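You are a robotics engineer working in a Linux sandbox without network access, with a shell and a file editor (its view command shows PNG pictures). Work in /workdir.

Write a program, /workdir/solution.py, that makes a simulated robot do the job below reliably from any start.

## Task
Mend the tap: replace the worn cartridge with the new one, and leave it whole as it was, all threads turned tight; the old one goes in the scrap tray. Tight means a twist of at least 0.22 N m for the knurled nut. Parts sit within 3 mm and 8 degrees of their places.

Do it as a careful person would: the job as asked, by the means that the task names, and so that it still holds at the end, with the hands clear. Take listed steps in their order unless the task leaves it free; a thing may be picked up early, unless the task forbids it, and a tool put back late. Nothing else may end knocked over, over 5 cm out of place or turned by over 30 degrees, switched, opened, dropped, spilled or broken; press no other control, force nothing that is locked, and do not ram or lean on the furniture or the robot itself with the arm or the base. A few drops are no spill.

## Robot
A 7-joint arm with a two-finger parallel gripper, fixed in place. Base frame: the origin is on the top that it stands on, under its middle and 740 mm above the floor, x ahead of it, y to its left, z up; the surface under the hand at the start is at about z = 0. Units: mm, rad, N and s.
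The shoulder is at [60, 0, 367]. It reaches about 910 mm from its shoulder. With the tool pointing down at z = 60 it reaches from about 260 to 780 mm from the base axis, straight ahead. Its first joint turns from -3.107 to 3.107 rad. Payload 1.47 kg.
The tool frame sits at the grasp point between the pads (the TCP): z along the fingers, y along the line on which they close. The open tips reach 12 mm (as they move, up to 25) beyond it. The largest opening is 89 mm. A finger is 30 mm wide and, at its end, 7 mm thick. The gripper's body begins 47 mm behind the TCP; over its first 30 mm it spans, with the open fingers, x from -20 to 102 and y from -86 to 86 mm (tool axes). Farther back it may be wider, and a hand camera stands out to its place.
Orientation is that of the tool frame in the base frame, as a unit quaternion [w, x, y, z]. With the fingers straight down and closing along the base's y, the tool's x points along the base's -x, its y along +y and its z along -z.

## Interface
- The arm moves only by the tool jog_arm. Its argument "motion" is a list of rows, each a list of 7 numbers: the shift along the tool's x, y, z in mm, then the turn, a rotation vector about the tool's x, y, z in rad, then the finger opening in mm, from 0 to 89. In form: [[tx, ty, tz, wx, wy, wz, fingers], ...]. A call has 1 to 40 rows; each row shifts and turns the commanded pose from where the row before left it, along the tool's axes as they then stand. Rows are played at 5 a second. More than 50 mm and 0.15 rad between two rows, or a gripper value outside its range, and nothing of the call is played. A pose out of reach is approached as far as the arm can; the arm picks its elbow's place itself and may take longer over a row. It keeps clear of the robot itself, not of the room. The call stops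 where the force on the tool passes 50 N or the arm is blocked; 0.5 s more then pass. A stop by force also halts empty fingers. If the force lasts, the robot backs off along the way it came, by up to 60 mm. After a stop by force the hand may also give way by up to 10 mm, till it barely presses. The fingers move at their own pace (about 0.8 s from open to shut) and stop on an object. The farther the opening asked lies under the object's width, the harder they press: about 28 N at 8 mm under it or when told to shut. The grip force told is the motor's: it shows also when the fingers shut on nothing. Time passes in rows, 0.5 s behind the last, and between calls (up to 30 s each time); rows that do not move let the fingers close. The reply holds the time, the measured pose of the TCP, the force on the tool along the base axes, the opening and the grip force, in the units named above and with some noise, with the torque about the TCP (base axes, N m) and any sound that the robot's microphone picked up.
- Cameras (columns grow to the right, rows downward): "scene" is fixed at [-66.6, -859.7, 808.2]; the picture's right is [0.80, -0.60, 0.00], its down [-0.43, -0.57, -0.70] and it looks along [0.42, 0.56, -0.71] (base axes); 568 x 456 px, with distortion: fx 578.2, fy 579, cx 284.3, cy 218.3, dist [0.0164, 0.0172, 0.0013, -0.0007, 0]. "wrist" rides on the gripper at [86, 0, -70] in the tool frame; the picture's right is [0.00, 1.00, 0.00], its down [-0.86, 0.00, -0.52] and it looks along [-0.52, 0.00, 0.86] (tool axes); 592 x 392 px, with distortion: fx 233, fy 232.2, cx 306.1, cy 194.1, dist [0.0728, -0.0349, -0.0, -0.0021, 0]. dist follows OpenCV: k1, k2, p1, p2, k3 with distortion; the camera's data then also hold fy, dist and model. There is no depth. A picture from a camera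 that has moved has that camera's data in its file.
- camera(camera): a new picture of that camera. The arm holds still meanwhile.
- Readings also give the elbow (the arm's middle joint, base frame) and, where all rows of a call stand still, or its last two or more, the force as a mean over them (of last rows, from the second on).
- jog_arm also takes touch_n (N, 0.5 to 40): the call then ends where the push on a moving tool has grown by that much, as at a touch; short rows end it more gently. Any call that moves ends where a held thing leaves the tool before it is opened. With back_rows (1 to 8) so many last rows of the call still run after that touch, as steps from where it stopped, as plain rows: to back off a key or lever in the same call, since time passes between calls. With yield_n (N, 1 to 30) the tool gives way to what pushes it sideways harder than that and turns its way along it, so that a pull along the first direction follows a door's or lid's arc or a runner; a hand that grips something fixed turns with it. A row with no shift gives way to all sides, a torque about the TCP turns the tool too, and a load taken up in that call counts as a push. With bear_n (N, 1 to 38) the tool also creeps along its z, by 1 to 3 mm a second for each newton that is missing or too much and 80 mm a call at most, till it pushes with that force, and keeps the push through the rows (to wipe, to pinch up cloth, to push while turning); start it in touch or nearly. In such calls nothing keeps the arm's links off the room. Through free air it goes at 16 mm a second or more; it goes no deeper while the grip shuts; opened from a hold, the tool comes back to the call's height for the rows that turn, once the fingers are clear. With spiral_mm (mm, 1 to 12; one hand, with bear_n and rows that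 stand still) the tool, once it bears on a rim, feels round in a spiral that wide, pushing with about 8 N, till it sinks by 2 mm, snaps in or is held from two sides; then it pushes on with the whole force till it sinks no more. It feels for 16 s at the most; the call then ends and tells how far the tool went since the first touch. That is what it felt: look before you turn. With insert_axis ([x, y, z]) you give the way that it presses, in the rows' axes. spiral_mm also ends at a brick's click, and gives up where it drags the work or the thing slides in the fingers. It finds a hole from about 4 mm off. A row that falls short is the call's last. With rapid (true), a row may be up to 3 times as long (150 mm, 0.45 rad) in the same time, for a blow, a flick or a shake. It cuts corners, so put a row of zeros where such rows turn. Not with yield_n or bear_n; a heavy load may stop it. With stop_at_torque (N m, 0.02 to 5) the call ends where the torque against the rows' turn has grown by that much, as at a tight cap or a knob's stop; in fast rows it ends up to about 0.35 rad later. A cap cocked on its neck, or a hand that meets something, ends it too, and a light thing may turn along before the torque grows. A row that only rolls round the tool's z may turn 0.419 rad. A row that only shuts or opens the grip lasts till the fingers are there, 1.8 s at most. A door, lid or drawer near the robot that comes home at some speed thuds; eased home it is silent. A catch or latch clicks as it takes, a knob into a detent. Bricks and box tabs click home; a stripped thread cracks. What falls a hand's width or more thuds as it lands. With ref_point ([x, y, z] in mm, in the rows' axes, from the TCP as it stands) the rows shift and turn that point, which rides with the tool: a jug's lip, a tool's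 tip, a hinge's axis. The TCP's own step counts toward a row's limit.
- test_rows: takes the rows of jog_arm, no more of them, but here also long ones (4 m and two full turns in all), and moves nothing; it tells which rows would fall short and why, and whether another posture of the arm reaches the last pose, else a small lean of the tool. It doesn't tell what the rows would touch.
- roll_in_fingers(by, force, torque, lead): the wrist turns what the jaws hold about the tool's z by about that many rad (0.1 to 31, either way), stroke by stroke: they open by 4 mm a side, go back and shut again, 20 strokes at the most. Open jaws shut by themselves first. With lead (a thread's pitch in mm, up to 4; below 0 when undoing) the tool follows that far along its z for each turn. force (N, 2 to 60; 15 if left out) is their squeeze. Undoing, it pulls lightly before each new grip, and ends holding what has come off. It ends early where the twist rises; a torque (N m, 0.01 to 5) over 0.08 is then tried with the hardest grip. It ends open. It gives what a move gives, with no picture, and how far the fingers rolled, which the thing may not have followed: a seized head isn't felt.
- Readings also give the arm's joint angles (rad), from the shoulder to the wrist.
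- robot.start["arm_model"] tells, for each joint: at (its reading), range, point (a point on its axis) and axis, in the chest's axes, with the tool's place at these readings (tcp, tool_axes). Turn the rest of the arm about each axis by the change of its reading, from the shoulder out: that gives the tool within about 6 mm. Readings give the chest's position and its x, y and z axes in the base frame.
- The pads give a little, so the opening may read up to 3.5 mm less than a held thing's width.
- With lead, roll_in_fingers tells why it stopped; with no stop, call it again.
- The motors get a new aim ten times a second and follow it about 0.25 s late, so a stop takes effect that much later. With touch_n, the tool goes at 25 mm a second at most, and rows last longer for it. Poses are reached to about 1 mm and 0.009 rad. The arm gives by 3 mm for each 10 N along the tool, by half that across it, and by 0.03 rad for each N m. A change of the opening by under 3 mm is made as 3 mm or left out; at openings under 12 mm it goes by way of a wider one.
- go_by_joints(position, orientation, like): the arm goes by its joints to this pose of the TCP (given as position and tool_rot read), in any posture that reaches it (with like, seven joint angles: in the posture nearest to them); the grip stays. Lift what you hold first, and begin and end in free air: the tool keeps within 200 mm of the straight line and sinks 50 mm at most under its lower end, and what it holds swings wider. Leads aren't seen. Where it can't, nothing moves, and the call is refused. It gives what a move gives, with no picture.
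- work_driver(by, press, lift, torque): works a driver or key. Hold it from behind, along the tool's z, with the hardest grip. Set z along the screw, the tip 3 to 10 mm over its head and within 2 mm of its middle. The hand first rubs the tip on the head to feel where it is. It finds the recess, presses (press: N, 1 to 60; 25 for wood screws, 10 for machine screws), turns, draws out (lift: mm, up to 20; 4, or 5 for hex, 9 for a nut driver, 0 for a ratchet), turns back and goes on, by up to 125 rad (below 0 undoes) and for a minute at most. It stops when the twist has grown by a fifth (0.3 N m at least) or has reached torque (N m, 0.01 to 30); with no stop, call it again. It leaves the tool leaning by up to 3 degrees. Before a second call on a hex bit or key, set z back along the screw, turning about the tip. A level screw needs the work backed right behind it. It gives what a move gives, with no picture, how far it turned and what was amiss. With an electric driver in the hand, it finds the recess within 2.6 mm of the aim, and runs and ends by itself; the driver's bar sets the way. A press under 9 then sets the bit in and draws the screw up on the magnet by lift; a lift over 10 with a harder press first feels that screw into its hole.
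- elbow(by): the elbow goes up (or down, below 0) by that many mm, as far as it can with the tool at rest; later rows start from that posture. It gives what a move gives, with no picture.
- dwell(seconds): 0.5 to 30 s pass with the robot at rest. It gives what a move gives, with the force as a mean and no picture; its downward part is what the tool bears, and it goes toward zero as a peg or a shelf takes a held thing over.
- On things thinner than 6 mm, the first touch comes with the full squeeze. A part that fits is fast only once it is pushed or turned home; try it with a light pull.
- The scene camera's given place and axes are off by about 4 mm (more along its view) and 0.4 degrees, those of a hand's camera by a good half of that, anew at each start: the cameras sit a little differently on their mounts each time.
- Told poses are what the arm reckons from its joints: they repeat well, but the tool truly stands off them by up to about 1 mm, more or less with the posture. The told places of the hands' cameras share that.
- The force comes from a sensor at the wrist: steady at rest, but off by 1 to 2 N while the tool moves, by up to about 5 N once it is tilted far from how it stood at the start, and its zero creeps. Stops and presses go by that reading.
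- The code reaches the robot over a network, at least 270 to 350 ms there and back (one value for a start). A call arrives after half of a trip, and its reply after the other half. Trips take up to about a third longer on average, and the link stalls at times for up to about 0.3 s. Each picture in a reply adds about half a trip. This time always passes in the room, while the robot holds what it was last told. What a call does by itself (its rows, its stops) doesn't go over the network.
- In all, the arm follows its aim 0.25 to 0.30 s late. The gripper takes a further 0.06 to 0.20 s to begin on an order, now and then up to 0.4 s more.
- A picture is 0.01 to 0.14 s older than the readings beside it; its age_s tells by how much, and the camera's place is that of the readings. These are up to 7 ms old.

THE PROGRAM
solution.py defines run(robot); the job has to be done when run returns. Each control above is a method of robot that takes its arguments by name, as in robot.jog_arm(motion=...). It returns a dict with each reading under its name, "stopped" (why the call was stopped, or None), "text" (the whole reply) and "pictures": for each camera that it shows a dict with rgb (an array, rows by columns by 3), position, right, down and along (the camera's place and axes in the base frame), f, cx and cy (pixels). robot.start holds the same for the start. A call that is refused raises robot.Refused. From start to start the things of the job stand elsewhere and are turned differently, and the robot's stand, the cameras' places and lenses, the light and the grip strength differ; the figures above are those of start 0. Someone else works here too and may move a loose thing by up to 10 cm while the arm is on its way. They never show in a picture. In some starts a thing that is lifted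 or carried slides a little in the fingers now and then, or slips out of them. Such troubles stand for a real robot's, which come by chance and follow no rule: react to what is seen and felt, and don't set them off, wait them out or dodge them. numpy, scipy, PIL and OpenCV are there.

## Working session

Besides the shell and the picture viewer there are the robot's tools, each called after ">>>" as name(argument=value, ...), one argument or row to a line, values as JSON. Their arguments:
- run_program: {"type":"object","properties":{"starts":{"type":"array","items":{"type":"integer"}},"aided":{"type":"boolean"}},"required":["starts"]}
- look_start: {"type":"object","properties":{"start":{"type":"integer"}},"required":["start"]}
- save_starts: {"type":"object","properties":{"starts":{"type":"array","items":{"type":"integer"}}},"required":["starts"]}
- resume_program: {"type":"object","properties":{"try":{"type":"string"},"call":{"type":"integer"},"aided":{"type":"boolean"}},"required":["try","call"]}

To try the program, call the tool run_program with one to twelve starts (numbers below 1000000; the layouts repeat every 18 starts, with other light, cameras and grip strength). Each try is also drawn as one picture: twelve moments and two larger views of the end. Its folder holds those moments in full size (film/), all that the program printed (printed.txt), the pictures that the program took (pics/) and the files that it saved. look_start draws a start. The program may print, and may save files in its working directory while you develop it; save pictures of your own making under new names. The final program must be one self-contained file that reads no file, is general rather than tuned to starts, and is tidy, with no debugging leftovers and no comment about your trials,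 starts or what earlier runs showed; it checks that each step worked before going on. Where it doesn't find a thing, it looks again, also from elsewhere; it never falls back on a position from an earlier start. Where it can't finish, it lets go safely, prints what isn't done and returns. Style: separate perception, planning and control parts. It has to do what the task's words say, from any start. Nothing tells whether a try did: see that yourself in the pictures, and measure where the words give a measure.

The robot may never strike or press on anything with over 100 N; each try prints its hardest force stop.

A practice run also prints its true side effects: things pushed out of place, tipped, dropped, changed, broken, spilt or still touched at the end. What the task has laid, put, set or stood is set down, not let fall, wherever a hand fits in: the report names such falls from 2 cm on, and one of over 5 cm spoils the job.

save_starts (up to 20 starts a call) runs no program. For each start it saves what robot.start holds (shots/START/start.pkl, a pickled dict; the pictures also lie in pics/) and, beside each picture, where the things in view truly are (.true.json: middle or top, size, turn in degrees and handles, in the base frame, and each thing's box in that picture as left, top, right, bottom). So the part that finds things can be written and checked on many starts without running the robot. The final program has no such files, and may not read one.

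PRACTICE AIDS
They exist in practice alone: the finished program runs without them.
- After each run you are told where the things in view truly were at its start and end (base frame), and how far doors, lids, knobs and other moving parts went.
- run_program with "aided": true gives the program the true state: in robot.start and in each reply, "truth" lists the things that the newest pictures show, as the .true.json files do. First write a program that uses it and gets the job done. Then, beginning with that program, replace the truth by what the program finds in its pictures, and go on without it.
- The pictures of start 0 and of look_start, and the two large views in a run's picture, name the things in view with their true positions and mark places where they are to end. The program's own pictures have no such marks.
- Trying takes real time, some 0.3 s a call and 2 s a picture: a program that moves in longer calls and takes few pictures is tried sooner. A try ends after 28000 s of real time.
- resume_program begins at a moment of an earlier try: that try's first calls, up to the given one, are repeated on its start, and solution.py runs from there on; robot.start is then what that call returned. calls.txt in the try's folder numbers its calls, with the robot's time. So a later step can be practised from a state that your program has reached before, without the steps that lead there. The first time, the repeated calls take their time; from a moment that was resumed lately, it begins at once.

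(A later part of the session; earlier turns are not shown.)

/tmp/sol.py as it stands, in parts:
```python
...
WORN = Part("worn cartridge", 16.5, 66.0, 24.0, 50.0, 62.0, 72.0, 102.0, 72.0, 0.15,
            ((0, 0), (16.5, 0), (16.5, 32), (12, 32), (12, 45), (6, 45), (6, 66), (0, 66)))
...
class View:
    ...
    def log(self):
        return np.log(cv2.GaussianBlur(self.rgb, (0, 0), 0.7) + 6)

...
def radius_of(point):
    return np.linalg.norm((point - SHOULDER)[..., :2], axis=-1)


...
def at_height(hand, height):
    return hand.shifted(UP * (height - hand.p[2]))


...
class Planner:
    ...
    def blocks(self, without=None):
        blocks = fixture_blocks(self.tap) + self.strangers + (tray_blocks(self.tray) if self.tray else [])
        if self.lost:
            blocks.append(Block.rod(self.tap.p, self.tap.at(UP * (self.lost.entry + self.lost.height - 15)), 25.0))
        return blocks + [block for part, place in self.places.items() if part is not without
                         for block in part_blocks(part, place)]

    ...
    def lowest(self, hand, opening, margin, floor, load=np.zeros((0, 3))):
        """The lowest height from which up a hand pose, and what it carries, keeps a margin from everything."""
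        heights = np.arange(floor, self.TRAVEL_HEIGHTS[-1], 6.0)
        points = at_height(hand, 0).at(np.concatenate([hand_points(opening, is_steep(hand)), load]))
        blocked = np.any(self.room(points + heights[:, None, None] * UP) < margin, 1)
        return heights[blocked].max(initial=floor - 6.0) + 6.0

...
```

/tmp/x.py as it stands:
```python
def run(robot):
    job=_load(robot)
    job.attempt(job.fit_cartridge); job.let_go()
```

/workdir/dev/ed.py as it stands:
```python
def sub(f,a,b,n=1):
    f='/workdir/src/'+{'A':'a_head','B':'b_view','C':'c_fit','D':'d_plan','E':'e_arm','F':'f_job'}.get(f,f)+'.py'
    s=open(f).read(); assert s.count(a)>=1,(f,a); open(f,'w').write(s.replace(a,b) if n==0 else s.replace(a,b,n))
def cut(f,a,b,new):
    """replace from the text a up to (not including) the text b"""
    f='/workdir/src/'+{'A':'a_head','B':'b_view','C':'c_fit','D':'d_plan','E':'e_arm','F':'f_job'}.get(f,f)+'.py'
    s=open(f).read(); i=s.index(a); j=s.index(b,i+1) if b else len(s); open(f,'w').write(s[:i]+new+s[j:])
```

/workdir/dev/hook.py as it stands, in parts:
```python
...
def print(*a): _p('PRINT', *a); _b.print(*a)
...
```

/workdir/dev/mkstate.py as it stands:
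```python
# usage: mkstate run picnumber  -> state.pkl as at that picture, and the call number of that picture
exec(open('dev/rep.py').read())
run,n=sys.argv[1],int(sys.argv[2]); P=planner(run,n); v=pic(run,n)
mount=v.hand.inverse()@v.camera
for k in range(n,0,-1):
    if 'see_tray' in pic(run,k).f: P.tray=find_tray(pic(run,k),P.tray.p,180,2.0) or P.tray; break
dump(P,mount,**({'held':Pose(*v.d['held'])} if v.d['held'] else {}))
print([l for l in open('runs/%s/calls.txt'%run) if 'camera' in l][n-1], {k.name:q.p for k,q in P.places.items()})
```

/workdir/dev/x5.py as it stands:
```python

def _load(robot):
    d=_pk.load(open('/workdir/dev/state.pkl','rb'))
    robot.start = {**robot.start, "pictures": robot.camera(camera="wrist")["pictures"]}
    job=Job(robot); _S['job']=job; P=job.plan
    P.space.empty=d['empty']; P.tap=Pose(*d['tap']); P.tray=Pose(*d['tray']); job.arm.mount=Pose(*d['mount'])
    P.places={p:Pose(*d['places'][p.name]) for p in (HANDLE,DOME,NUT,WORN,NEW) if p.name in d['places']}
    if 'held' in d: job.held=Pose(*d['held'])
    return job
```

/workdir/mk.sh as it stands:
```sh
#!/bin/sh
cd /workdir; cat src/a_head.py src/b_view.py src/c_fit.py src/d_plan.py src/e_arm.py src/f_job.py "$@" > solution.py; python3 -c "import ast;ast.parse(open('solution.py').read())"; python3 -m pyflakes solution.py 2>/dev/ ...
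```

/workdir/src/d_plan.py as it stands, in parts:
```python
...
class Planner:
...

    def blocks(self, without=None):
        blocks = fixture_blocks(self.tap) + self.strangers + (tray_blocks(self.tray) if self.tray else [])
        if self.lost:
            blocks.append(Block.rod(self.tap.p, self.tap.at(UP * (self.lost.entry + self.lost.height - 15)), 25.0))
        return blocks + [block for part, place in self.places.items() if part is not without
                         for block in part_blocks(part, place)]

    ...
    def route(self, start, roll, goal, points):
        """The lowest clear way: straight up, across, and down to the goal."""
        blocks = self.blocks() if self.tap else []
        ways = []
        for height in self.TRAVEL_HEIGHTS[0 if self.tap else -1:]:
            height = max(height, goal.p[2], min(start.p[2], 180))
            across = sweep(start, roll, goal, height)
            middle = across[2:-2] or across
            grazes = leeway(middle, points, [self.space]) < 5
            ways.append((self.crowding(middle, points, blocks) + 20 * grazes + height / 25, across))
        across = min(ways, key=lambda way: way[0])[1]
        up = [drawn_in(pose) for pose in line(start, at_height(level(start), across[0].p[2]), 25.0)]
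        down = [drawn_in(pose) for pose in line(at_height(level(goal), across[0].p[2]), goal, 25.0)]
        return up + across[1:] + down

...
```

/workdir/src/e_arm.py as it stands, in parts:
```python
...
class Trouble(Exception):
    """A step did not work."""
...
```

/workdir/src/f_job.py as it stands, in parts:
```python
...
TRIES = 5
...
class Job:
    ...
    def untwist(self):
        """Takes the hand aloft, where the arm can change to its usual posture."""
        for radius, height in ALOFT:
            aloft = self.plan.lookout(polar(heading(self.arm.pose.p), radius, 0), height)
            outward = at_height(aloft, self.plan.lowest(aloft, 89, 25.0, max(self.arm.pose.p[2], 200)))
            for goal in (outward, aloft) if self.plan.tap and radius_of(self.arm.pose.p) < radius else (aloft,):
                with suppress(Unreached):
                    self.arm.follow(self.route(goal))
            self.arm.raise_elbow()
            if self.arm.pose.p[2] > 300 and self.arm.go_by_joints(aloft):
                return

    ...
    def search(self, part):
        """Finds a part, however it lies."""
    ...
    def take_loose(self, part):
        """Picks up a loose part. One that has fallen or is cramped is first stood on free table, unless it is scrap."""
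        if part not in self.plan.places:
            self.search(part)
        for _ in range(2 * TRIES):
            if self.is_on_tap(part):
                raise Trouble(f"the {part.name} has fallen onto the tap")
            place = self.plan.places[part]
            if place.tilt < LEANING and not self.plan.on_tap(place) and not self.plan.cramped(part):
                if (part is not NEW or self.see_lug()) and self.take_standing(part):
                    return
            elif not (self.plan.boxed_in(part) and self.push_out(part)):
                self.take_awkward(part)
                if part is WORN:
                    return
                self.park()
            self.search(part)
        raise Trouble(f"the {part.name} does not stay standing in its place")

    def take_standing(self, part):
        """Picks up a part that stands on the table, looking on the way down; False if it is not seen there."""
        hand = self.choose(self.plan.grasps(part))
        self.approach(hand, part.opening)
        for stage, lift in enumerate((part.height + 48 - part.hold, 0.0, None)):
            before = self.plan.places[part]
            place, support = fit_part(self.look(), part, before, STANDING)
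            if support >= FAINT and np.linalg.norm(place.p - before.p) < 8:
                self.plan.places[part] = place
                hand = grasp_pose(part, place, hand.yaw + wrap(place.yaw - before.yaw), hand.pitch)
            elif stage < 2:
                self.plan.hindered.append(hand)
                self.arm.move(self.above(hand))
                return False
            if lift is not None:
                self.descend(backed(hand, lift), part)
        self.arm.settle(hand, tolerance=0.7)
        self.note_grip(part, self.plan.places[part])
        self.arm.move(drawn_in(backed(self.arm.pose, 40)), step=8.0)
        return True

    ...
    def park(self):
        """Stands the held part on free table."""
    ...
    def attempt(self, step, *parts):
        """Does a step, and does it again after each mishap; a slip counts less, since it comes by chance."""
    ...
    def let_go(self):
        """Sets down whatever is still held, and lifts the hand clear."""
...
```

```bash
cd /workdir; python3 - <<'E'
exec(open('/workdir/dev/ed.py').read())
sub('F','''            outward = at_height(aloft, self.plan.lowest(aloft, 89, 25.0, max(self.arm.pose.p[2], 200)))
            for goal in (outward, aloft) if self.plan.tap and radius_of(self.arm.pose.p) < radius else (aloft,):
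''','''            under = at_height(aloft, self.plan.lowest(aloft, 89, 25.0, max(self.arm.pose.p[2], 200)))
            for goal in (under, aloft):
''')
sub('D','''    def blocks(self, without=None):
''','''    def blocks(self, without=None):
        if self.tap is None:
            return []
''')
sub('D','''        blocks = self.blocks() if self.tap else []
        ways = []
''','''        blocks, ways = self.blocks(), []
''')
E
./mk.sh dev/hook.py dev/x5.py /tmp/x.py
```

```text
(no output)
```

>>> resume_program(
  try="082_start369",
  call=123,
  aided=true,
)

```text
start 369: the program ran to its end; ended at 477 s after 34 calls; force stops 0; side effects: none; picture: runs/083_start369/film.png
truly, at the start (base frame, mm): new cartridge middle [377.0, -91.0, 33.0], turned -75.0 degrees; dome cover middle [301.0, -18.0, 104.0], turned -135.0 degrees; tap handle middle [281.0, 2.0, 138.0], turned -135.0 degrees; scrap top [382.0, 246.0, 4.0], turned -147.0 degrees; tap leaflet middle [636.0, 108.0, 133.0], turned -130.0 degrees; scrap tray middle [382.0, 246.0, 13.0], turned -147.0 degrees
truly, at the end (base frame, mm): new cartridge middle [300.0, -17.0, 105.0], turned -134.0 degrees; knurled nut middle [281.0, 141.0, 8.0], turned -34.0 degrees; dome cover middle [200.0, 260.0, 14.0], turned -135.0 degrees; tap handle middle [408.0, -206.0, 16.0], turned 15.0 degrees; worn cartridge middle [380.0, 252.0, 37.0], turned -133.0 degrees; scrap top [382.0, 246.0, 4.0], turned -147.0 degrees; scrap tray middle [382.0, 246.0, 13.0], turned -147.0 degrees; tap leaflet middle [636.0, 108.0, 133.0], turned -130.0 degrees
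truly, parts that move: tool box lid turns from 0 (shut) to 105 (open) degrees: -0 at the start, -0 to -0 on the way, -0 at the end
```

```bash
cd /workdir; head -22 runs/083_start369/log.txt | sed 's/^ *//' | cut -c1-150; ./mk.sh dev/hook.py
```

```text
fit_cartridge t=402
put_on t=402 new cartridge
take_loose t=402 new cartridge
see_lug t=402
travel t=402 [292.1 -66.3 190. ] y-16 p-0 r0.0
untwist t=402
raise_elbow t=410
go_by_joints t=412 [ 415.8 -101.5  420. ] y-16 p-0 r0.0
-> True
spot t=421 new cartridge   130
| #1 find new cartridge (130, 0.0) sup 0.84 [379.6 -90.9   0. ] err [ 1.1  0.  -0. ] 165deg tilt 0
-> True
| #1 lug 0.50 err [ 1.1  0.  -0. ] -1deg tilt 0
-> True
take_standing t=421 new cartridge
choose t=421 
-> [379.6 -90.9  62. ] y-31 p-0 r0.3
approach t=421 [379.6 -90.9  62. ] y-31 p-0 r0.3 50.0
travel t=424 [379.6 -90.9 150. ] y-31 p-0 r0.3
| #2 fit new cartridge sup 0.72 moved [-0.9 -0.6  0. ] tilt 0.0 err [ 0.6 -0.6  0. ] -1deg tilt 0
| #3 fit new cartridge sup 0.78 moved [-0.1 -0.3  0. ] tilt 0.0 err [ 0.7 -0.9 -0. ] -1deg tilt 0
| #4 fit new cartridge sup 0.69 moved [0.1 0.6 0. ] tilt 0.0 err [ 0.6 -0.3  0. ] -1deg tilt 0
```

>>> run_program(
  starts=[376,377,378,379,380,381,382,383,384,385,386,387],
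  aided=true,
)

```text
start 376: the program ran to its end; ended at 765 s after 257 calls; force stops 0; side effects: none; picture: runs/084_start376/film.png
truly, at the start (base frame, mm): new cartridge middle [210.0, -112.0, 33.0], turned -170.0 degrees; dome cover middle [442.0, -18.0, 104.0], turned -135.0 degrees; tap handle middle [423.0, 2.0, 138.0], turned -135.0 degrees; scrap top [657.0, 234.0, 4.0], turned -133.0 degrees; tool box lid middle [318.0, -530.0, 167.0], turned to -0.0 degrees (shut 0.0, open 105.0)
truly, at the end (base frame, mm): dome cover middle [442.0, -18.0, 104.0], turned -135.0 degrees; tap handle middle [423.0, 2.0, 138.0], turned -135.0 degrees; worn cartridge middle [644.0, 246.0, 37.0], turned 48.0 degrees; scrap top [657.0, 234.0, 4.0], turned -133.0 degrees; tap leaflet middle [728.0, -12.0, 133.0], turned -124.0 degrees; scrap tray middle [657.0, 234.0, 13.0], turned -133.0 degrees
truly, parts that move: tool box lid turns from 0 (shut) to 105 (open) degrees: -0 at the start, -0 to -0 on the way, -0 at the end
The tap is mended.
t 765.3 looks 59 cpu 70

start 377: the program ran to its end; ended at 729 s after 239 calls; force stops 0; side effects: none; picture: runs/084_start377/film.png
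truly, at the start (base frame, mm): new cartridge middle [267.0, -130.0, 33.0], turned -71.0 degrees; dome cover middle [407.0, 88.0, 104.0], turned -135.0 degrees; tap handle middle [387.0, 108.0, 138.0], turned -135.0 degrees; scrap top [534.0, 368.0, 4.0], turned -140.0 degrees; tool box lid middle [282.0, -423.0, 167.0], turned to -0.0 degrees (shut 0.0, open 105.0); tool box middle [283.0, -424.0, 62.0], turned -135.0 degrees
truly, at the end (base frame, mm): dome cover middle [407.0, 88.0, 104.0], turned -135.0 degrees; tap handle middle [388.0, 108.0, 138.0], turned -136.0 degrees; worn cartridge middle [534.0, 377.0, 37.0], turned -140.0 degrees; scrap top [534.0, 368.0, 4.0], turned -140.0 degrees; tap leaflet middle [742.0, 127.0, 133.0], turned -133.0 degrees; scrap tray middle [534.0, 368.0, 13.0], turned -140.0 degrees
truly, parts that move: tool box lid turns from 0 (shut) to 105 (open) degrees: -0 at the start, -0 to -0 on the way, -0 at the end
The tap is mended.
t 728.6 looks 60 cpu 67

start 378: the program ran to its end; ended at 814 s after 279 calls; force stops 0; side effects: none; picture: runs/084_start378/film.png
truly, at the start (base frame, mm): new cartridge middle [476.0, -621.0, 33.0], turned 119.0 degrees; dome cover middle [325.0, -500.0, 104.0], turned -90.0 degrees; tap handle middle [298.0, -500.0, 138.0], turned -90.0 degrees; scrap top [282.0, -183.0, 4.0], turned -122.0 degrees; tap leaflet middle [532.0, -188.0, 133.0], turned -88.0 degrees; scrap tray middle [282.0, -183.0, 13.0], turned -122.0 degrees
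truly, at the end (base frame, mm): dome cover middle [325.0, -500.0, 104.0], turned -90.0 degrees; tap handle middle [298.0, -500.0, 138.0], turned -90.0 degrees; worn cartridge middle [278.0, -201.0, 37.0], turned -97.0 degrees; scrap top [282.0, -183.0, 4.0], turned -122.0 degrees; scrap tray middle [282.0, -183.0, 13.0], turned -122.0 degrees; tap leaflet middle [532.0, -188.0, 133.0], turned -88.0 degrees
truly, parts that move: tool box lid turns from 0 (shut) to 105 (open) degrees: -0 at the start, -0 to -0 on the way, -0 at the end
Mishap: the handle slipped out of the fingers.
The tap is mended.
t 813.6 looks 69 cpu 85

start 379: the program ran to its end; ended at 718 s after 226 calls; force stops 0; side effects: none; picture: runs/084_start379/film.png
truly, at the start (base frame, mm): new cartridge middle [48.0, -221.0, 33.0], turned -10.0 degrees; dome cover middle [200.0, -325.0, 104.0], turned -180.0 degrees; tap handle middle [200.0, -298.0, 138.0], turned -180.0 degrees; scrap top [375.0, -216.0, 4.0], turned 146.0 degrees; tap leaflet middle [293.0, -514.0, 133.0], turned -177.0 degrees; scrap tray middle [375.0, -216.0, 13.0], turned 146.0 degrees
truly, at the end (base frame, mm): dome cover middle [200.0, -325.0, 104.0], turned 180.0 degrees; tap handle middle [200.0, -298.0, 138.0], turned -180.0 degrees; worn cartridge middle [371.0, -213.0, 37.0], turned 146.0 degrees; scrap top [375.0, -216.0, 4.0], turned 146.0 degrees; tap leaflet middle [293.0, -514.0, 133.0], turned -177.0 degrees; scrap tray middle [375.0, -216.0, 13.0], turned 146.0 degrees
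truly, parts that move: tool box lid turns from 0 (shut) to 105 (open) degrees: -0 at the start, -0 to -0 on the way, -0 at the end
The tap is mended.
t 718.3 looks 57 cpu 70

start 380: the program ran to its end; ended at 764 s after 272 calls; force stops 0; side effects: none; picture: runs/084_start380/film.png
truly, at the start (base frame, mm): new cartridge middle [366.0, 421.0, 33.0], turned -74.0 degrees; dome cover middle [442.0, 265.0, 104.0], turned -135.0 degrees; tap handle middle [423.0, 285.0, 138.0], turned -135.0 degrees; scrap top [560.0, 487.0, 4.0], turned -163.0 degrees; tool box lid middle [318.0, -247.0, 167.0], turned to -0.0 degrees (shut 0.0, open 105.0); tap leaflet middle [649.0, 236.0, 133.0], turned -131.0 degrees; tool box middle [318.0, -247.0, 62.0], turned -135.0 degrees
truly, at the end (base frame, mm): dome cover middle [442.0, 265.0, 104.0], turned -135.0 degrees; tap handle middle [423.0, 284.0, 138.0], turned -135.0 degrees; worn cartridge middle [564.0, 491.0, 37.0], turned -130.0 degrees; scrap top [560.0, 487.0, 4.0], turned -163.0 degrees; tap leaflet middle [649.0, 236.0, 133.0], turned -131.0 degrees; scrap tray middle [560.0, 487.0, 13.0], turned -163.0 degrees
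truly, parts that move: tool box lid turns from 0 (shut) to 105 (open) degrees: -0 at the start, -0 to -0 on the way, -0 at the end
Mishap: the new cartridge slipped out of the fingers.
The tap is mended.
t 764.2 looks 68 cpu 76

start 381: the program ran to its end; ended at 779 s after 259 calls; force stops 0; side effects: none; picture: runs/084_start381/film.png
truly, at the start (base frame, mm): new cartridge middle [480.0, -446.0, 33.0], turned -35.0 degrees; dome cover middle [400.0, -325.0, 104.0], turned 180.0 degrees; tap handle middle [400.0, -298.0, 138.0], turned 180.0 degrees; scrap top [640.0, -244.0, 4.0], turned -151.0 degrees; tool box lid middle [-50.0, -599.0, 167.0], turned to -0.0 degrees (shut 0.0, open 105.0)
truly, at the end (base frame, mm): dome cover middle [400.0, -325.0, 104.0], turned -180.0 degrees; tap handle middle [400.0, -298.0, 138.0], turned -180.0 degrees; worn cartridge middle [662.0, -229.0, 37.0], turned -171.0 degrees; scrap top [640.0, -244.0, 4.0], turned -151.0 degrees; scrap tray middle [640.0, -244.0, 13.0], turned -151.0 degrees; tap leaflet middle [628.0, -606.0, 133.0], turned -179.0 degrees
truly, parts that move: tool box lid turns from 0 (shut) to 105 (open) degrees: -0 at the start, -0 to -0 on the way, -0 at the end
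The tap is mended.
t 778.9 looks 64 cpu 76

start 382: the program ran to its end; ended at 713 s after 246 calls; force stops 0; side effects: none; picture: runs/084_start382/film.png
truly, at the start (base frame, mm): new cartridge middle [272.0, 160.0, 33.0], turned -128.0 degrees; dome cover middle [407.0, 18.0, 104.0], turned -135.0 degrees; tap handle middle [387.0, 37.0, 138.0], turned -135.0 degrees; scrap top [496.0, 285.0, 4.0], turned -172.0 degrees
truly, at the end (base frame, mm): dome cover middle [407.0, 18.0, 104.0], turned -135.0 degrees; tap handle middle [388.0, 37.0, 138.0], turned -136.0 degrees; worn cartridge middle [489.0, 283.0, 37.0], turned -130.0 degrees; scrap top [496.0, 285.0, 4.0], turned -172.0 degrees; scrap tray middle [496.0, 285.0, 13.0], turned -172.0 degrees; tap leaflet middle [736.0, 105.0, 133.0], turned -123.0 degrees
truly, parts that move: tool box lid turns from 0 (shut) to 105 (open) degrees: -0 at the start, -0 to -0 on the way, -0 at the end
The tap is mended.
t 713.1 looks 59 cpu 66

start 383: the program ran to its end; ended at 3034 s after 1060 calls; force stops 0; side effects: none; picture: runs/084_start383/film.png
truly, at the start (base frame, mm): new cartridge middle [117.0, -524.0, 33.0], turned 123.0 degrees; dome cover middle [325.0, -500.0, 104.0], turned -90.0 degrees; tap handle middle [298.0, -500.0, 138.0], turned -90.0 degrees; scrap top [286.0, -171.0, 4.0], turned -87.0 degrees; scrap tray middle [286.0, -171.0, 13.0], turned -87.0 degrees; tap leaflet middle [550.0, -388.0, 133.0], turned -74.0 degrees
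truly, at the end (base frame, mm): dome cover middle [325.0, -500.0, 104.0], turned -90.0 degrees; tap handle middle [298.0, -500.0, 138.0], turned -91.0 degrees; worn cartridge middle [274.0, -184.0, 37.0], turned -94.0 degrees; scrap top [286.0, -171.0, 4.0], turned -87.0 degrees; tap leaflet middle [550.0, -388.0, 133.0], turned -74.0 degrees; scrap tray middle [286.0, -171.0, 13.0], turned -87.0 degrees
Mishap: the worn cartridge slipped out of the fingers.
Mishap: the worn cartridge does not stay standing in its place.
Mishap: the worn cartridge does not stay standing in its place.
Mishap: the worn cartridge does not stay standing in its place.
Mishap: the worn cartridge does not stay standing in its place.
Mishap: the worn cartridge does not stay standing in its place.
Gave up scrapping the worn cartridge: the worn cartridge does not stay standing in its place.
Mishap: the handle slipped out of the fingers.
Not done: scrapping the worn cartridge.
t 3034.3 looks 324 cpu 464

start 384: the program ran to its end; ended at 932 s after 341 calls; force stops 0; side effects: none; picture: runs/084_start384/film.png
truly, at the start (base frame, mm): new cartridge middle [405.0, -6.0, 33.0], turned -123.0 degrees; dome cover middle [325.0, 200.0, 104.0], turned -90.0 degrees; tap handle middle [298.0, 200.0, 138.0], turned -90.0 degrees; scrap top [290.0, 452.0, 4.0], turned -51.0 degrees; tap leaflet middle [486.0, 315.0, 133.0], turned -89.0 degrees; scrap tray middle [290.0, 452.0, 13.0], turned -51.0 degrees
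truly, at the end (base frame, mm): dome cover middle [325.0, 200.0, 104.0], turned -100.0 degrees; tap handle middle [298.0, 200.0, 138.0], turned -90.0 degrees; worn cartridge middle [287.0, 445.0, 37.0], turned -90.0 degrees; scrap top [290.0, 452.0, 4.0], turned -51.0 degrees; tap leaflet middle [486.0, 315.0, 133.0], turned -89.0 degrees; scrap tray middle [290.0, 452.0, 13.0], turned -51.0 degrees
truly, parts that move: tool box lid turns from 0 (shut) to 105 (open) degrees: -0 at the start, -0 to -0 on the way, -0 at the end
Mishap: the knurled nut slipped out of the fingers.
Mishap: the dome cover was not where the fingers reached for it.
The tap is mended.
t 931.6 looks 74 cpu 84

start 385: the program ran to its end; ended at 725 s after 248 calls; force stops 0; side effects: none; picture: runs/084_start385/film.png
truly, at the start (base frame, mm): new cartridge middle [425.0, 54.0, 33.0], turned 172.0 degrees; dome cover middle [442.0, -18.0, 104.0], turned -135.0 degrees; tap handle middle [423.0, 2.0, 138.0], turned -135.0 degrees; scrap top [545.0, 247.0, 4.0], turned -134.0 degrees; scrap tray middle [545.0, 247.0, 13.0], turned -134.0 degrees
truly, at the end (base frame, mm): dome cover middle [442.0, -18.0, 104.0], turned -135.0 degrees; tap handle middle [423.0, 2.0, 138.0], turned -136.0 degrees; worn cartridge middle [535.0, 227.0, 37.0], turned -113.0 degrees; scrap top [545.0, 247.0, 4.0], turned -134.0 degrees; tap leaflet middle [749.0, 41.0, 133.0], turned -137.0 degrees; scrap tray middle [545.0, 247.0, 13.0], turned -134.0 degrees
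The tap is mended.
t 724.5 looks 57 cpu 65

start 386: the program ran to its end; ended at 753 s after 259 calls; force stops 0; side effects: none; picture: runs/084_start386/film.png
truly, at the start (base frame, mm): new cartridge middle [706.0, 92.0, 33.0], turned -73.0 degrees; dome cover middle [550.0, 275.0, 104.0], turned 0.0 degrees; tap handle middle [550.0, 248.0, 138.0], turned 0.0 degrees; scrap top [297.0, 328.0, 4.0], turned 9.0 degrees; tap leaflet middle [404.0, 532.0, 133.0], turned 2.0 degrees; scrap tray middle [297.0, 328.0, 13.0], turned 9.0 degrees
truly, at the end (base frame, mm): dome cover middle [550.0, 275.0, 104.0], turned 0.0 degrees; tap handle middle [549.0, 248.0, 138.0], turned -2.0 degrees; worn cartridge middle [278.0, 321.0, 37.0], turned -113.0 degrees; scrap top [297.0, 328.0, 4.0], turned 9.0 degrees; tap leaflet middle [404.0, 532.0, 133.0], turned 2.0 degrees; scrap tray middle [297.0, 328.0, 13.0], turned 9.0 degrees
The tap is mended.
t 752.8 looks 60 cpu 73

start 387: the program ran to its end; ended at 771 s after 261 calls; force stops 0; side effects: none; picture: runs/084_start387/film.png
truly, at the start (base frame, mm): new cartridge middle [377.0, -91.0, 33.0], turned -75.0 degrees; dome cover middle [301.0, -18.0, 104.0], turned -135.0 degrees; tap handle middle [281.0, 2.0, 138.0], turned -135.0 degrees; scrap top [382.0, 246.0, 4.0], turned -147.0 degrees; tool box lid middle [176.0, -530.0, 167.0], turned to -0.0 degrees (shut 0.0, open 105.0)
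truly, at the end (base frame, mm): dome cover middle [301.0, -18.0, 104.0], turned -46.0 degrees; tap handle middle [281.0, 2.0, 138.0], turned -135.0 degrees; worn cartridge middle [386.0, 252.0, 37.0], turned -133.0 degrees; scrap top [382.0, 246.0, 4.0], turned -147.0 degrees; scrap tray middle [382.0, 246.0, 13.0], turned -147.0 degrees; tap leaflet middle [636.0, 108.0, 133.0], turned -130.0 degrees
truly, parts that move: tool box lid turns from 0 (shut) to 105 (open) degrees: -0 at the start, -0 to -0 on the way, -0 at the end
Mishap: the dome cover slipped out of the fingers.
The tap is mended.
t 770.5 looks 62 cpu 71
```

```bash
cd /workdir; f=runs/084_start383/log.txt; n=$(grep -n "^scrap" $f | head -1 | cut -d: -f1); sed -n "$n,$((n+75))p" $f | grep -v "RAISED\|travel\|^ *->" | sed 's/^ *//' | cut -c1-170; echo; f=runs/084_start384/log.txt; n=$(grep -n "Mishap: the dome" $f | head -1 | cut -d: -f1); sed -n "$((n-22)),$((n+14))p" $f | grep -v "RAISED\|^ *->" | sed 's/^ *//' | cut -c1-170
```

```text
| stop: the twist at the wrist rose to the torque asked for [324.1 200.2 119. ] [ 0.  -0.4 -0.3] 69.6
height_on_tap t=725 knurled nut
| #49 fit knurled nut sup 0.43 moved [-0.   0.   0.4] tilt 0.0 err [ 0.4 -0.   0.4] 82deg tilt 0
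press_on t=728 dome cover
put_on t=728 dome cover
take_loose t=728 dome cover
take_standing t=728 dome cover
choose t=728 
approach t=728 [219.2 240.2  27. ] y-75 p-0 r2.3 80.0
travel t=732 [219.2 240.2 150. ] y-75 p-0 r2.3
| #50 fit dome cover sup 0.86 moved [ 0.1  0.2 -0. ] tilt 0.0 err [-0.3  0.4  0. ] 0deg tilt 0
| #51 fit dome cover sup 0.85 moved [ 0.1 -0.   0. ] tilt 0.0 err [-0.2  0.5 -0. ] 0deg tilt 0
| #52 fit dome cover sup 0.03 moved [-0.9  2.6 -0. ] tilt 0.0 err [-92.1   7.5   0.4] 10deg tilt 0
note_grip t=746 dome cover [219.4 240.4  -0. ] y-60 p-0 r2.0
PRINT Mishap: the dome cover was not where the fingers reached for it.
recover t=749 
search t=758 dome cover
travel t=760 [219.4 240.4 200. ] y56 p-0 r0.0
| #53 find dome cover (200, 0.0) sup 0.89 [234.9 152.2  -0. ] err [ 0.1  0.1 -0. ] 70deg tilt 0
inspect t=765 dome cover 
travel t=765 [232.9 166.4 110. ] y173 p-0 r-2.2
travel t=772 [249.8 154.3 116. ] y8 p-0 r0.5
travel t=779 [248.8 148.2 158. ] y-91 p-0 r2.2
| #54 body dome cover [234.9 152.2  -0. ] sup 0.65 tilt 0 TRUE (0, array([-0.2, -0.1, -0.3]))
press_on t=784 dome cover
put_on t=784 dome cover
take_loose t=784 dome cover
take_standing t=784 dome cover
choose t=784 sed: -e expression #1, char 1: unknown command: ','
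```

```bash
cd /workdir; f=runs/084_start383/log.txt; n=$(grep -n " scrap t=" $f | head -1 | cut -d: -f1); sed -n "$n,$((n+95))p" $f | grep -v "RAISED\|travel\|^ *->" | sed 's/^ *//' | cut -c1-170
```

```text
scrap t=283
take_from_tap t=283 worn cartridge 
reach_round t=283 worn cartridge 
approach t=283 [ 324.8 -500.2  134. ] y-60 p-0 r-0.0 50.0
raise_elbow t=285
untwist t=286
raise_elbow t=298
go_by_joints t=299 [  43.3 -369.6  420. ] y-93 p-0 r0.0
note_grip t=315 worn cartridge [ 324.8 -500.2   72. ] y180 p-0 r2.1
| #17 fit worn cartridge sup 0.24 moved [ 0.1 -0.2  0. ] tilt 0.0 err [ 0.5  0.1 -0. ] -0deg tilt 0
| #17 fit worn cartridge sup 0.27 moved [ 0.  -0.2  0.1] tilt 0.0 err [0.5 0.  0.1] -0deg tilt 0
held [ -0.4   0.3 -62.3] y-120 p0 r-1.1 gap 23.5
choose t=322 
| way 27,0,120 54,0,120 67,0,108 81,0,96 77,-8,71 73,-16,46 66,-32,46 60,-47,46 54,-63,46 49,-79,46 45,-95,46 41,-110,46 38,-126,46 35,-142,46 33,-157,46 32,-172,46 31,-1
see_tray t=339
set_down t=339 [ 274.9 -185.2   66.4] y-60 p-0 r0.3
| stop: stopped in row 6: the held thing left the tool [ 275.  -185.3   86.6] [ 0.3 -0.4  0.5] 13.3
PRINT Mishap: the worn cartridge slipped out of the fingers.
recover t=342 
search t=348 worn cartridge
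| #19 find worn cartridge (200, 0.0) sup 0.22 [ 273.3 -184.8    0. ] err [-1.2 -2.  -4. ] -176deg tilt 0
| #19 strays [[271.0, -181.0]] TRUE [274.0, -184.0, 37.0]
inspect t=352 worn cartridge 
| #20 body worn cartridge [ 271.  -181.3    0. ] sup 0.71 tilt 0 TRUE (0, array([ 1.7, -0.7, -0.3]))
scrap t=372
take_loose t=372 worn cartridge
take_standing t=372 worn cartridge
choose t=372 
approach t=372 [ 275.9 -184.6   66. ] y-15 p-0 r-0.4 50.0
| #23 fit worn cartridge sup 0.20 moved [-0.8 -0.5 -0. ] tilt 0.0 err [-0.2 -1.1 -0. ] -176deg tilt 0
search t=388 worn cartridge
| #24 find worn cartridge (200, 0.0) sup 0.20 [ 271.9 -185.5   -0. ] err [-1.8 -3.4 -4. ] -176deg tilt 0
| #24 strays [[268.0, -181.0]] TRUE [274.0, -184.0, 37.0]
inspect t=393 worn cartridge 
| #25 body worn cartridge [ 267.9 -180.6    0. ] sup 0.78 tilt 0 TRUE (0, array([ 1.7, -0.8, -0.4]))
take_standing t=412 worn cartridge
choose t=412 
approach t=412 [ 275.8 -184.6   66. ] y-45 p-0 r0.1 50.0
| #28 fit worn cartridge sup 0.08 moved [-0.2 -0.2  0. ] tilt 0.0 err [ 0.5 -0.4 -0. ] -176deg tilt 0
search t=428 worn cartridge
| #29 find worn cartridge (200, 0.0) sup 0.14 [ 273.  -184.9    0. ] err [-1.4 -2.2 -4. ] -176deg tilt 0
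| #29 strays [[268.0, -181.0]] TRUE [274.0, -184.0, 37.0]
inspect t=431 worn cartridge 
| #30 body worn cartridge [ 267.8 -180.6    0. ] sup 0.76 tilt 1 TRUE (0, array([ 1.7, -0.7, -0.1]))
take_standing t=451 worn cartridge
choose t=451 
approach t=451 [ 276.  -184.5   66. ] y15 p-0 r-1.0 50.0
| #33 fit worn cartridge sup 0.27 moved [-0.7  0.2  0. ] tilt 0.0 err [-0.3 -0.2  0. ] -176deg tilt 0
search t=464 worn cartridge
| #34 find worn cartridge (200, 0.0) sup 0.18 [ 271.8 -184.3    0. ] err [-2.7 -2.6 -4. ] -176deg tilt 0
| #34 strays [[268.0, -181.0]] TRUE [274.0, -184.0, 37.0]
inspect t=470 worn cartridge 
| #35 body worn cartridge [ 268.  -180.5    0. ] sup 0.76 tilt 0 TRUE (0, array([ 1.8, -0.7, -0.3]))
take_standing t=489 worn cartridge
choose t=489 
approach t=489 [ 275.9 -184.5   66. ] y45 p-0 r-1.5 50.0
| #38 fit worn cartridge sup 0.22 moved [-0.2 -0.6  0. ] tilt 0.0 err [-0.6 -0.9 -0. ] -176deg tilt 0
search t=508 worn cartridge
| #39 find worn cartridge (200, 0.0) sup 0.16 [ 271.6 -184.7   -0. ] err [-2.6 -3.1 -4. ] -176deg tilt 0
| #39 strays [[268.0, -181.0]] TRUE [274.0, -184.0, 37.0]
```

```bash
cd /workdir; python3 - <<'E'
exec(open('/workdir/dev/ed.py').read())
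sub('F','''            self.search(part)
        for _ in range(2 * TRIES):
''','''            self.search(part)
        confirmed = False
        for _ in range(2 * TRIES):
''')
sub('F','''self.take_standing(part):
                    return''','''self.take_standing(part, confirmed):
                    return''')
sub('F','''                self.park()
            self.search(part)
        raise Trouble(f"the {part.name} does not stay''','''                self.park()
            self.search(part)
            confirmed = np.linalg.norm(self.plan.places[part].p - place.p) < 6
        raise Trouble(f"the {part.name} does not stay''')
sub('F','''    def take_standing(self, part):
        """Picks up a part that stands on the table, looking on the way down; False if it is not seen there."""
''','''    def take_standing(self, part, confirmed):
        """Picks up a standing part, looking on the way down; False if it is neither seen nor confirmed there."""
''')
sub('F','''            elif stage < 2:
''','''            elif stage < 2 and not confirmed:
''')
E
python3 dev/mkstate.py 084_start383 22
cat > /tmp/x.py <<'E'
def run(robot):
    job=_load(robot)
    job.search(WORN)
    job.attempt(job.scrap); job.let_go()
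E
./mk.sh dev/hook.py dev/x5.py /tmp/x.py
```

```text
119 372.0 s camera
 {'handle': array([ 180.51, -439.15,    0.  ]), 'dome cover': array([ 200.96, -580.49,    0.  ]), 'knurled nut': array([  40.4 , -440.49,    0.  ]), 'new cartridge': array([ 117.07, -526.01,    0.01])}
```

>>> resume_program(
  try="084_start383",
  call=119,
  aided=true,
)

```text
start 383: the program ran to its end; ended at 549 s after 66 calls; force stops 0; side effects: none; picture: runs/085_start383/film.png
truly, at the start (base frame, mm): new cartridge middle [117.0, -524.0, 33.0], turned 123.0 degrees; dome cover middle [325.0, -500.0, 104.0], turned -90.0 degrees; tap handle middle [298.0, -500.0, 138.0], turned -90.0 degrees; scrap top [286.0, -171.0, 4.0], turned -87.0 degrees; scrap tray middle [286.0, -171.0, 13.0], turned -87.0 degrees; tap leaflet middle [550.0, -388.0, 133.0], turned -74.0 degrees
truly, at the end (base frame, mm): new cartridge middle [117.0, -524.0, 33.0], turned 123.0 degrees; knurled nut middle [40.0, -440.0, 8.0], turned 100.0 degrees; dome cover middle [201.0, -580.0, 14.0], turned -90.0 degrees; tap handle middle [166.0, -416.0, 16.0], turned -150.0 degrees; worn cartridge middle [283.0, -168.0, 37.0], turned -107.0 degrees; scrap top [286.0, -171.0, 4.0], turned -87.0 degrees; scrap tray middle [286.0, -171.0, 13.0], turned -87.0 degrees; tap leaflet middle [550.0, -388.0, 133.0], turned -74.0 degrees
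truly, parts that move: tool box lid turns from 0 (shut) to 105 (open) degrees: -0 at the start, -0 to -0 on the way, -0 at the end
```

```bash
cd /workdir; grep -v "RAISED\|travel\|^ *->\|way " runs/085_start383/log.txt | sed 's/^ *//' | cut -c1-150 | tail -32; python3 - <<'E'
import re,glob
# supports seen on the way down in take_standing, by part
import collections,numpy as np
S=collections.defaultdict(list)
for f in glob.glob('/workdir/runs/0[78]*_start*/log.txt'):
    if '383' in f or '079' in f: continue
    L=open(f).read().split('\n')
    for i,l in enumerate(L):
        if 'take_standing t=' in l:
            k=0
            for m in L[i+1:i+14]:
                r=re.search(r'fit (.*?) sup (\S+).*err \[(.*?)\]',m)
                if 'note_grip' in m or 'search t' in m: break
                if r and k<2:
                    e=np.linalg.norm(np.array(r[3].split(),float)); k+=1
                    if e<5: S[r[1]].append(float(r[2]))
for p,v in S.items(): print(p,len(v),np.percentile(v,[0,2,10,50]).round(2))
E
```

```text
choose t=432 
approach t=432 [ 275.8 -184.4   66. ] y-15 p-0 r-0.4 50.0
| #10 fit worn cartridge sup 0.22 moved [-0.5 -0.6  0. ] tilt 0.0 err [-0.  -0.9 -0. ] -176deg tilt 0
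search t=448 worn cartridge
| #11 find worn cartridge (200, 0.0) sup 0.12 [ 274.5 -188.5   -0. ] err [ 2.1 -4.1 -4. ] -176deg tilt 0
| #11 strays [[272.0, -180.0]] TRUE [274.0, -184.0, 37.0]
inspect t=452 worn cartridge 
WOUND [-1.531, -0.15, 0.899, 2.951, 0.4, 0.305, 1.984] [101.0, 13.1, 661.9]
| #12 body worn cartridge [ 271.8 -180.4    0. ] sup 0.75 tilt 1 TRUE (0, array([ 1.8, -0.7, -0.3]))
take_standing t=472 worn cartridge 
choose t=472 
approach t=472 [ 276.1 -184.6   66. ] y-45 p-0 r0.1 50.0
| #15 fit worn cartridge sup 0.14 moved [-0.5  0.3 -0. ] tilt 0.0 err [ 0.2 -0.1 -0. ] -176deg tilt 0
| #16 fit worn cartridge sup 0.27 moved [-0.9 -0.4 -0. ] tilt 0.0 err [ 0.4 -0.8 -0. ] -176deg tilt 0
| #17 fit worn cartridge sup 0.16 moved [-1.1  0.3  0. ] tilt 0.0 err [-0.2 -0.5  0. ] -176deg tilt 0
note_grip t=492 worn cartridge [ 276.1 -184.6    4. ] y-0 p-0 r-0.7
| #18 fit worn cartridge sup 0.20 moved [-0.4 -0.3  0. ] tilt 0.0 err [ 0.7 -0.9  0. ] -176deg tilt 0
| #18 fit worn cartridge sup 0.20 moved [-0.4 -0.3  0. ] tilt 0.0 err [ 0.8 -0.8  0. ] -176deg tilt 0
held [ -0.2   0.3 -61.5] y45 p-0 r2.4 gap 24.1
choose t=499 
see_tray t=506
set_down t=506 [ 285.1 -169.6   65.6] y-58 p0 r0.4
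| stop: stopped in row 16: TOUCH [ 285.2 -169.5   65.4] [0.1 0.  1. ] 24.1
| stop: stopped in row 2: TOUCH [ 284.8 -169.5   65.3] [ 0.1 -0.3  0.9] 24.1
check_hold t=514
| #20 slide worn cartridge sup 0.22 moved [0.  0.3 0.2] tilt 0.2 err [ 0.5 -0.3  0.1] -176deg tilt 0
search t=518 worn cartridge
| #21 find worn cartridge (200, 0.0) sup 0.18 [ 279.4 -171.     0. ] err [-2.4 -5.  -4. ] -163deg tilt 0
| #21 strays [[281.0, -165.0]] TRUE [283.0, -168.0, 37.0]
inspect t=522 worn cartridge 
| #22 body worn cartridge [ 280.6 -164.9    0. ] sup 0.74 tilt 1 TRUE (0, array([ 1.6, -1.3, -0.2]))
let_go t=542
new cartridge 228 [0.5  0.55 0.63 0.8 ]
knurled nut 204 [0.19 0.28 0.57 0.83]
dome cover 170 [0.58 0.68 0.75 0.85]
handle 188 [0.1  0.36 0.59 0.72]
```

```bash
cd /workdir; cat mk.sh; ls src dev; wc -l src/*.py; awk 'length>120' src/*.py | head
```

```text
#!/bin/sh
cd /workdir; cat src/a_head.py src/b_view.py src/c_fit.py src/d_plan.py src/e_arm.py src/f_job.py "$@" > solution.py; python3 -c "import ast;ast.parse(open('solution.py').read())"; python3 -m pyflakes solution.py 2>/dev/null | head
dev:
acc.py
base.py
bodies.pkl
bodies2.pkl
bodies3.pkl
clean_056.py
clean_076.py
e1.py
e10.py
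e11.py
e12.py
e13.py
e14.py
e15.py
e16.py
e17.py
e18.py
e2.py
e3.py
e4.py
e5.py
e6.py
e7.py
e8.py
e9.py
ed.py
fallback_033.py
fk.py
geo.py
hook.py
lg.sh
lib.py
mkstate.py
mont.py
rep.py
slides.py
state.pkl
strip.py
sum.sh
t1.py
t10.py
t11.py
t12.py
t13.py
t14.py
t15.py
t16.py
t17.py
t18.py
t19.py
t2.py
t20.py
t21.py
t22.py
t23.py
t24.py
t25.py
t26.py
t27.py
t28.py
t29.py
t3.py
t30.py
t31.py
t4.py
t5.py
t6.py
t7.py
t8.py
t9.py
v.py
x1.py
x10.py
x2.py
x3.py
x4.py
x5.py
x6.py
x7.py
x8.py
x9.py
yaws.py

src:
a_head.py
b_view.py
c_fit.py
d_plan.py
e_arm.py
f_job.py
   124 src/a_head.py
   150 src/b_view.py
   473 src/c_fit.py
   568 src/d_plan.py
   211 src/e_arm.py
   648 src/f_job.py
  2174 total
```

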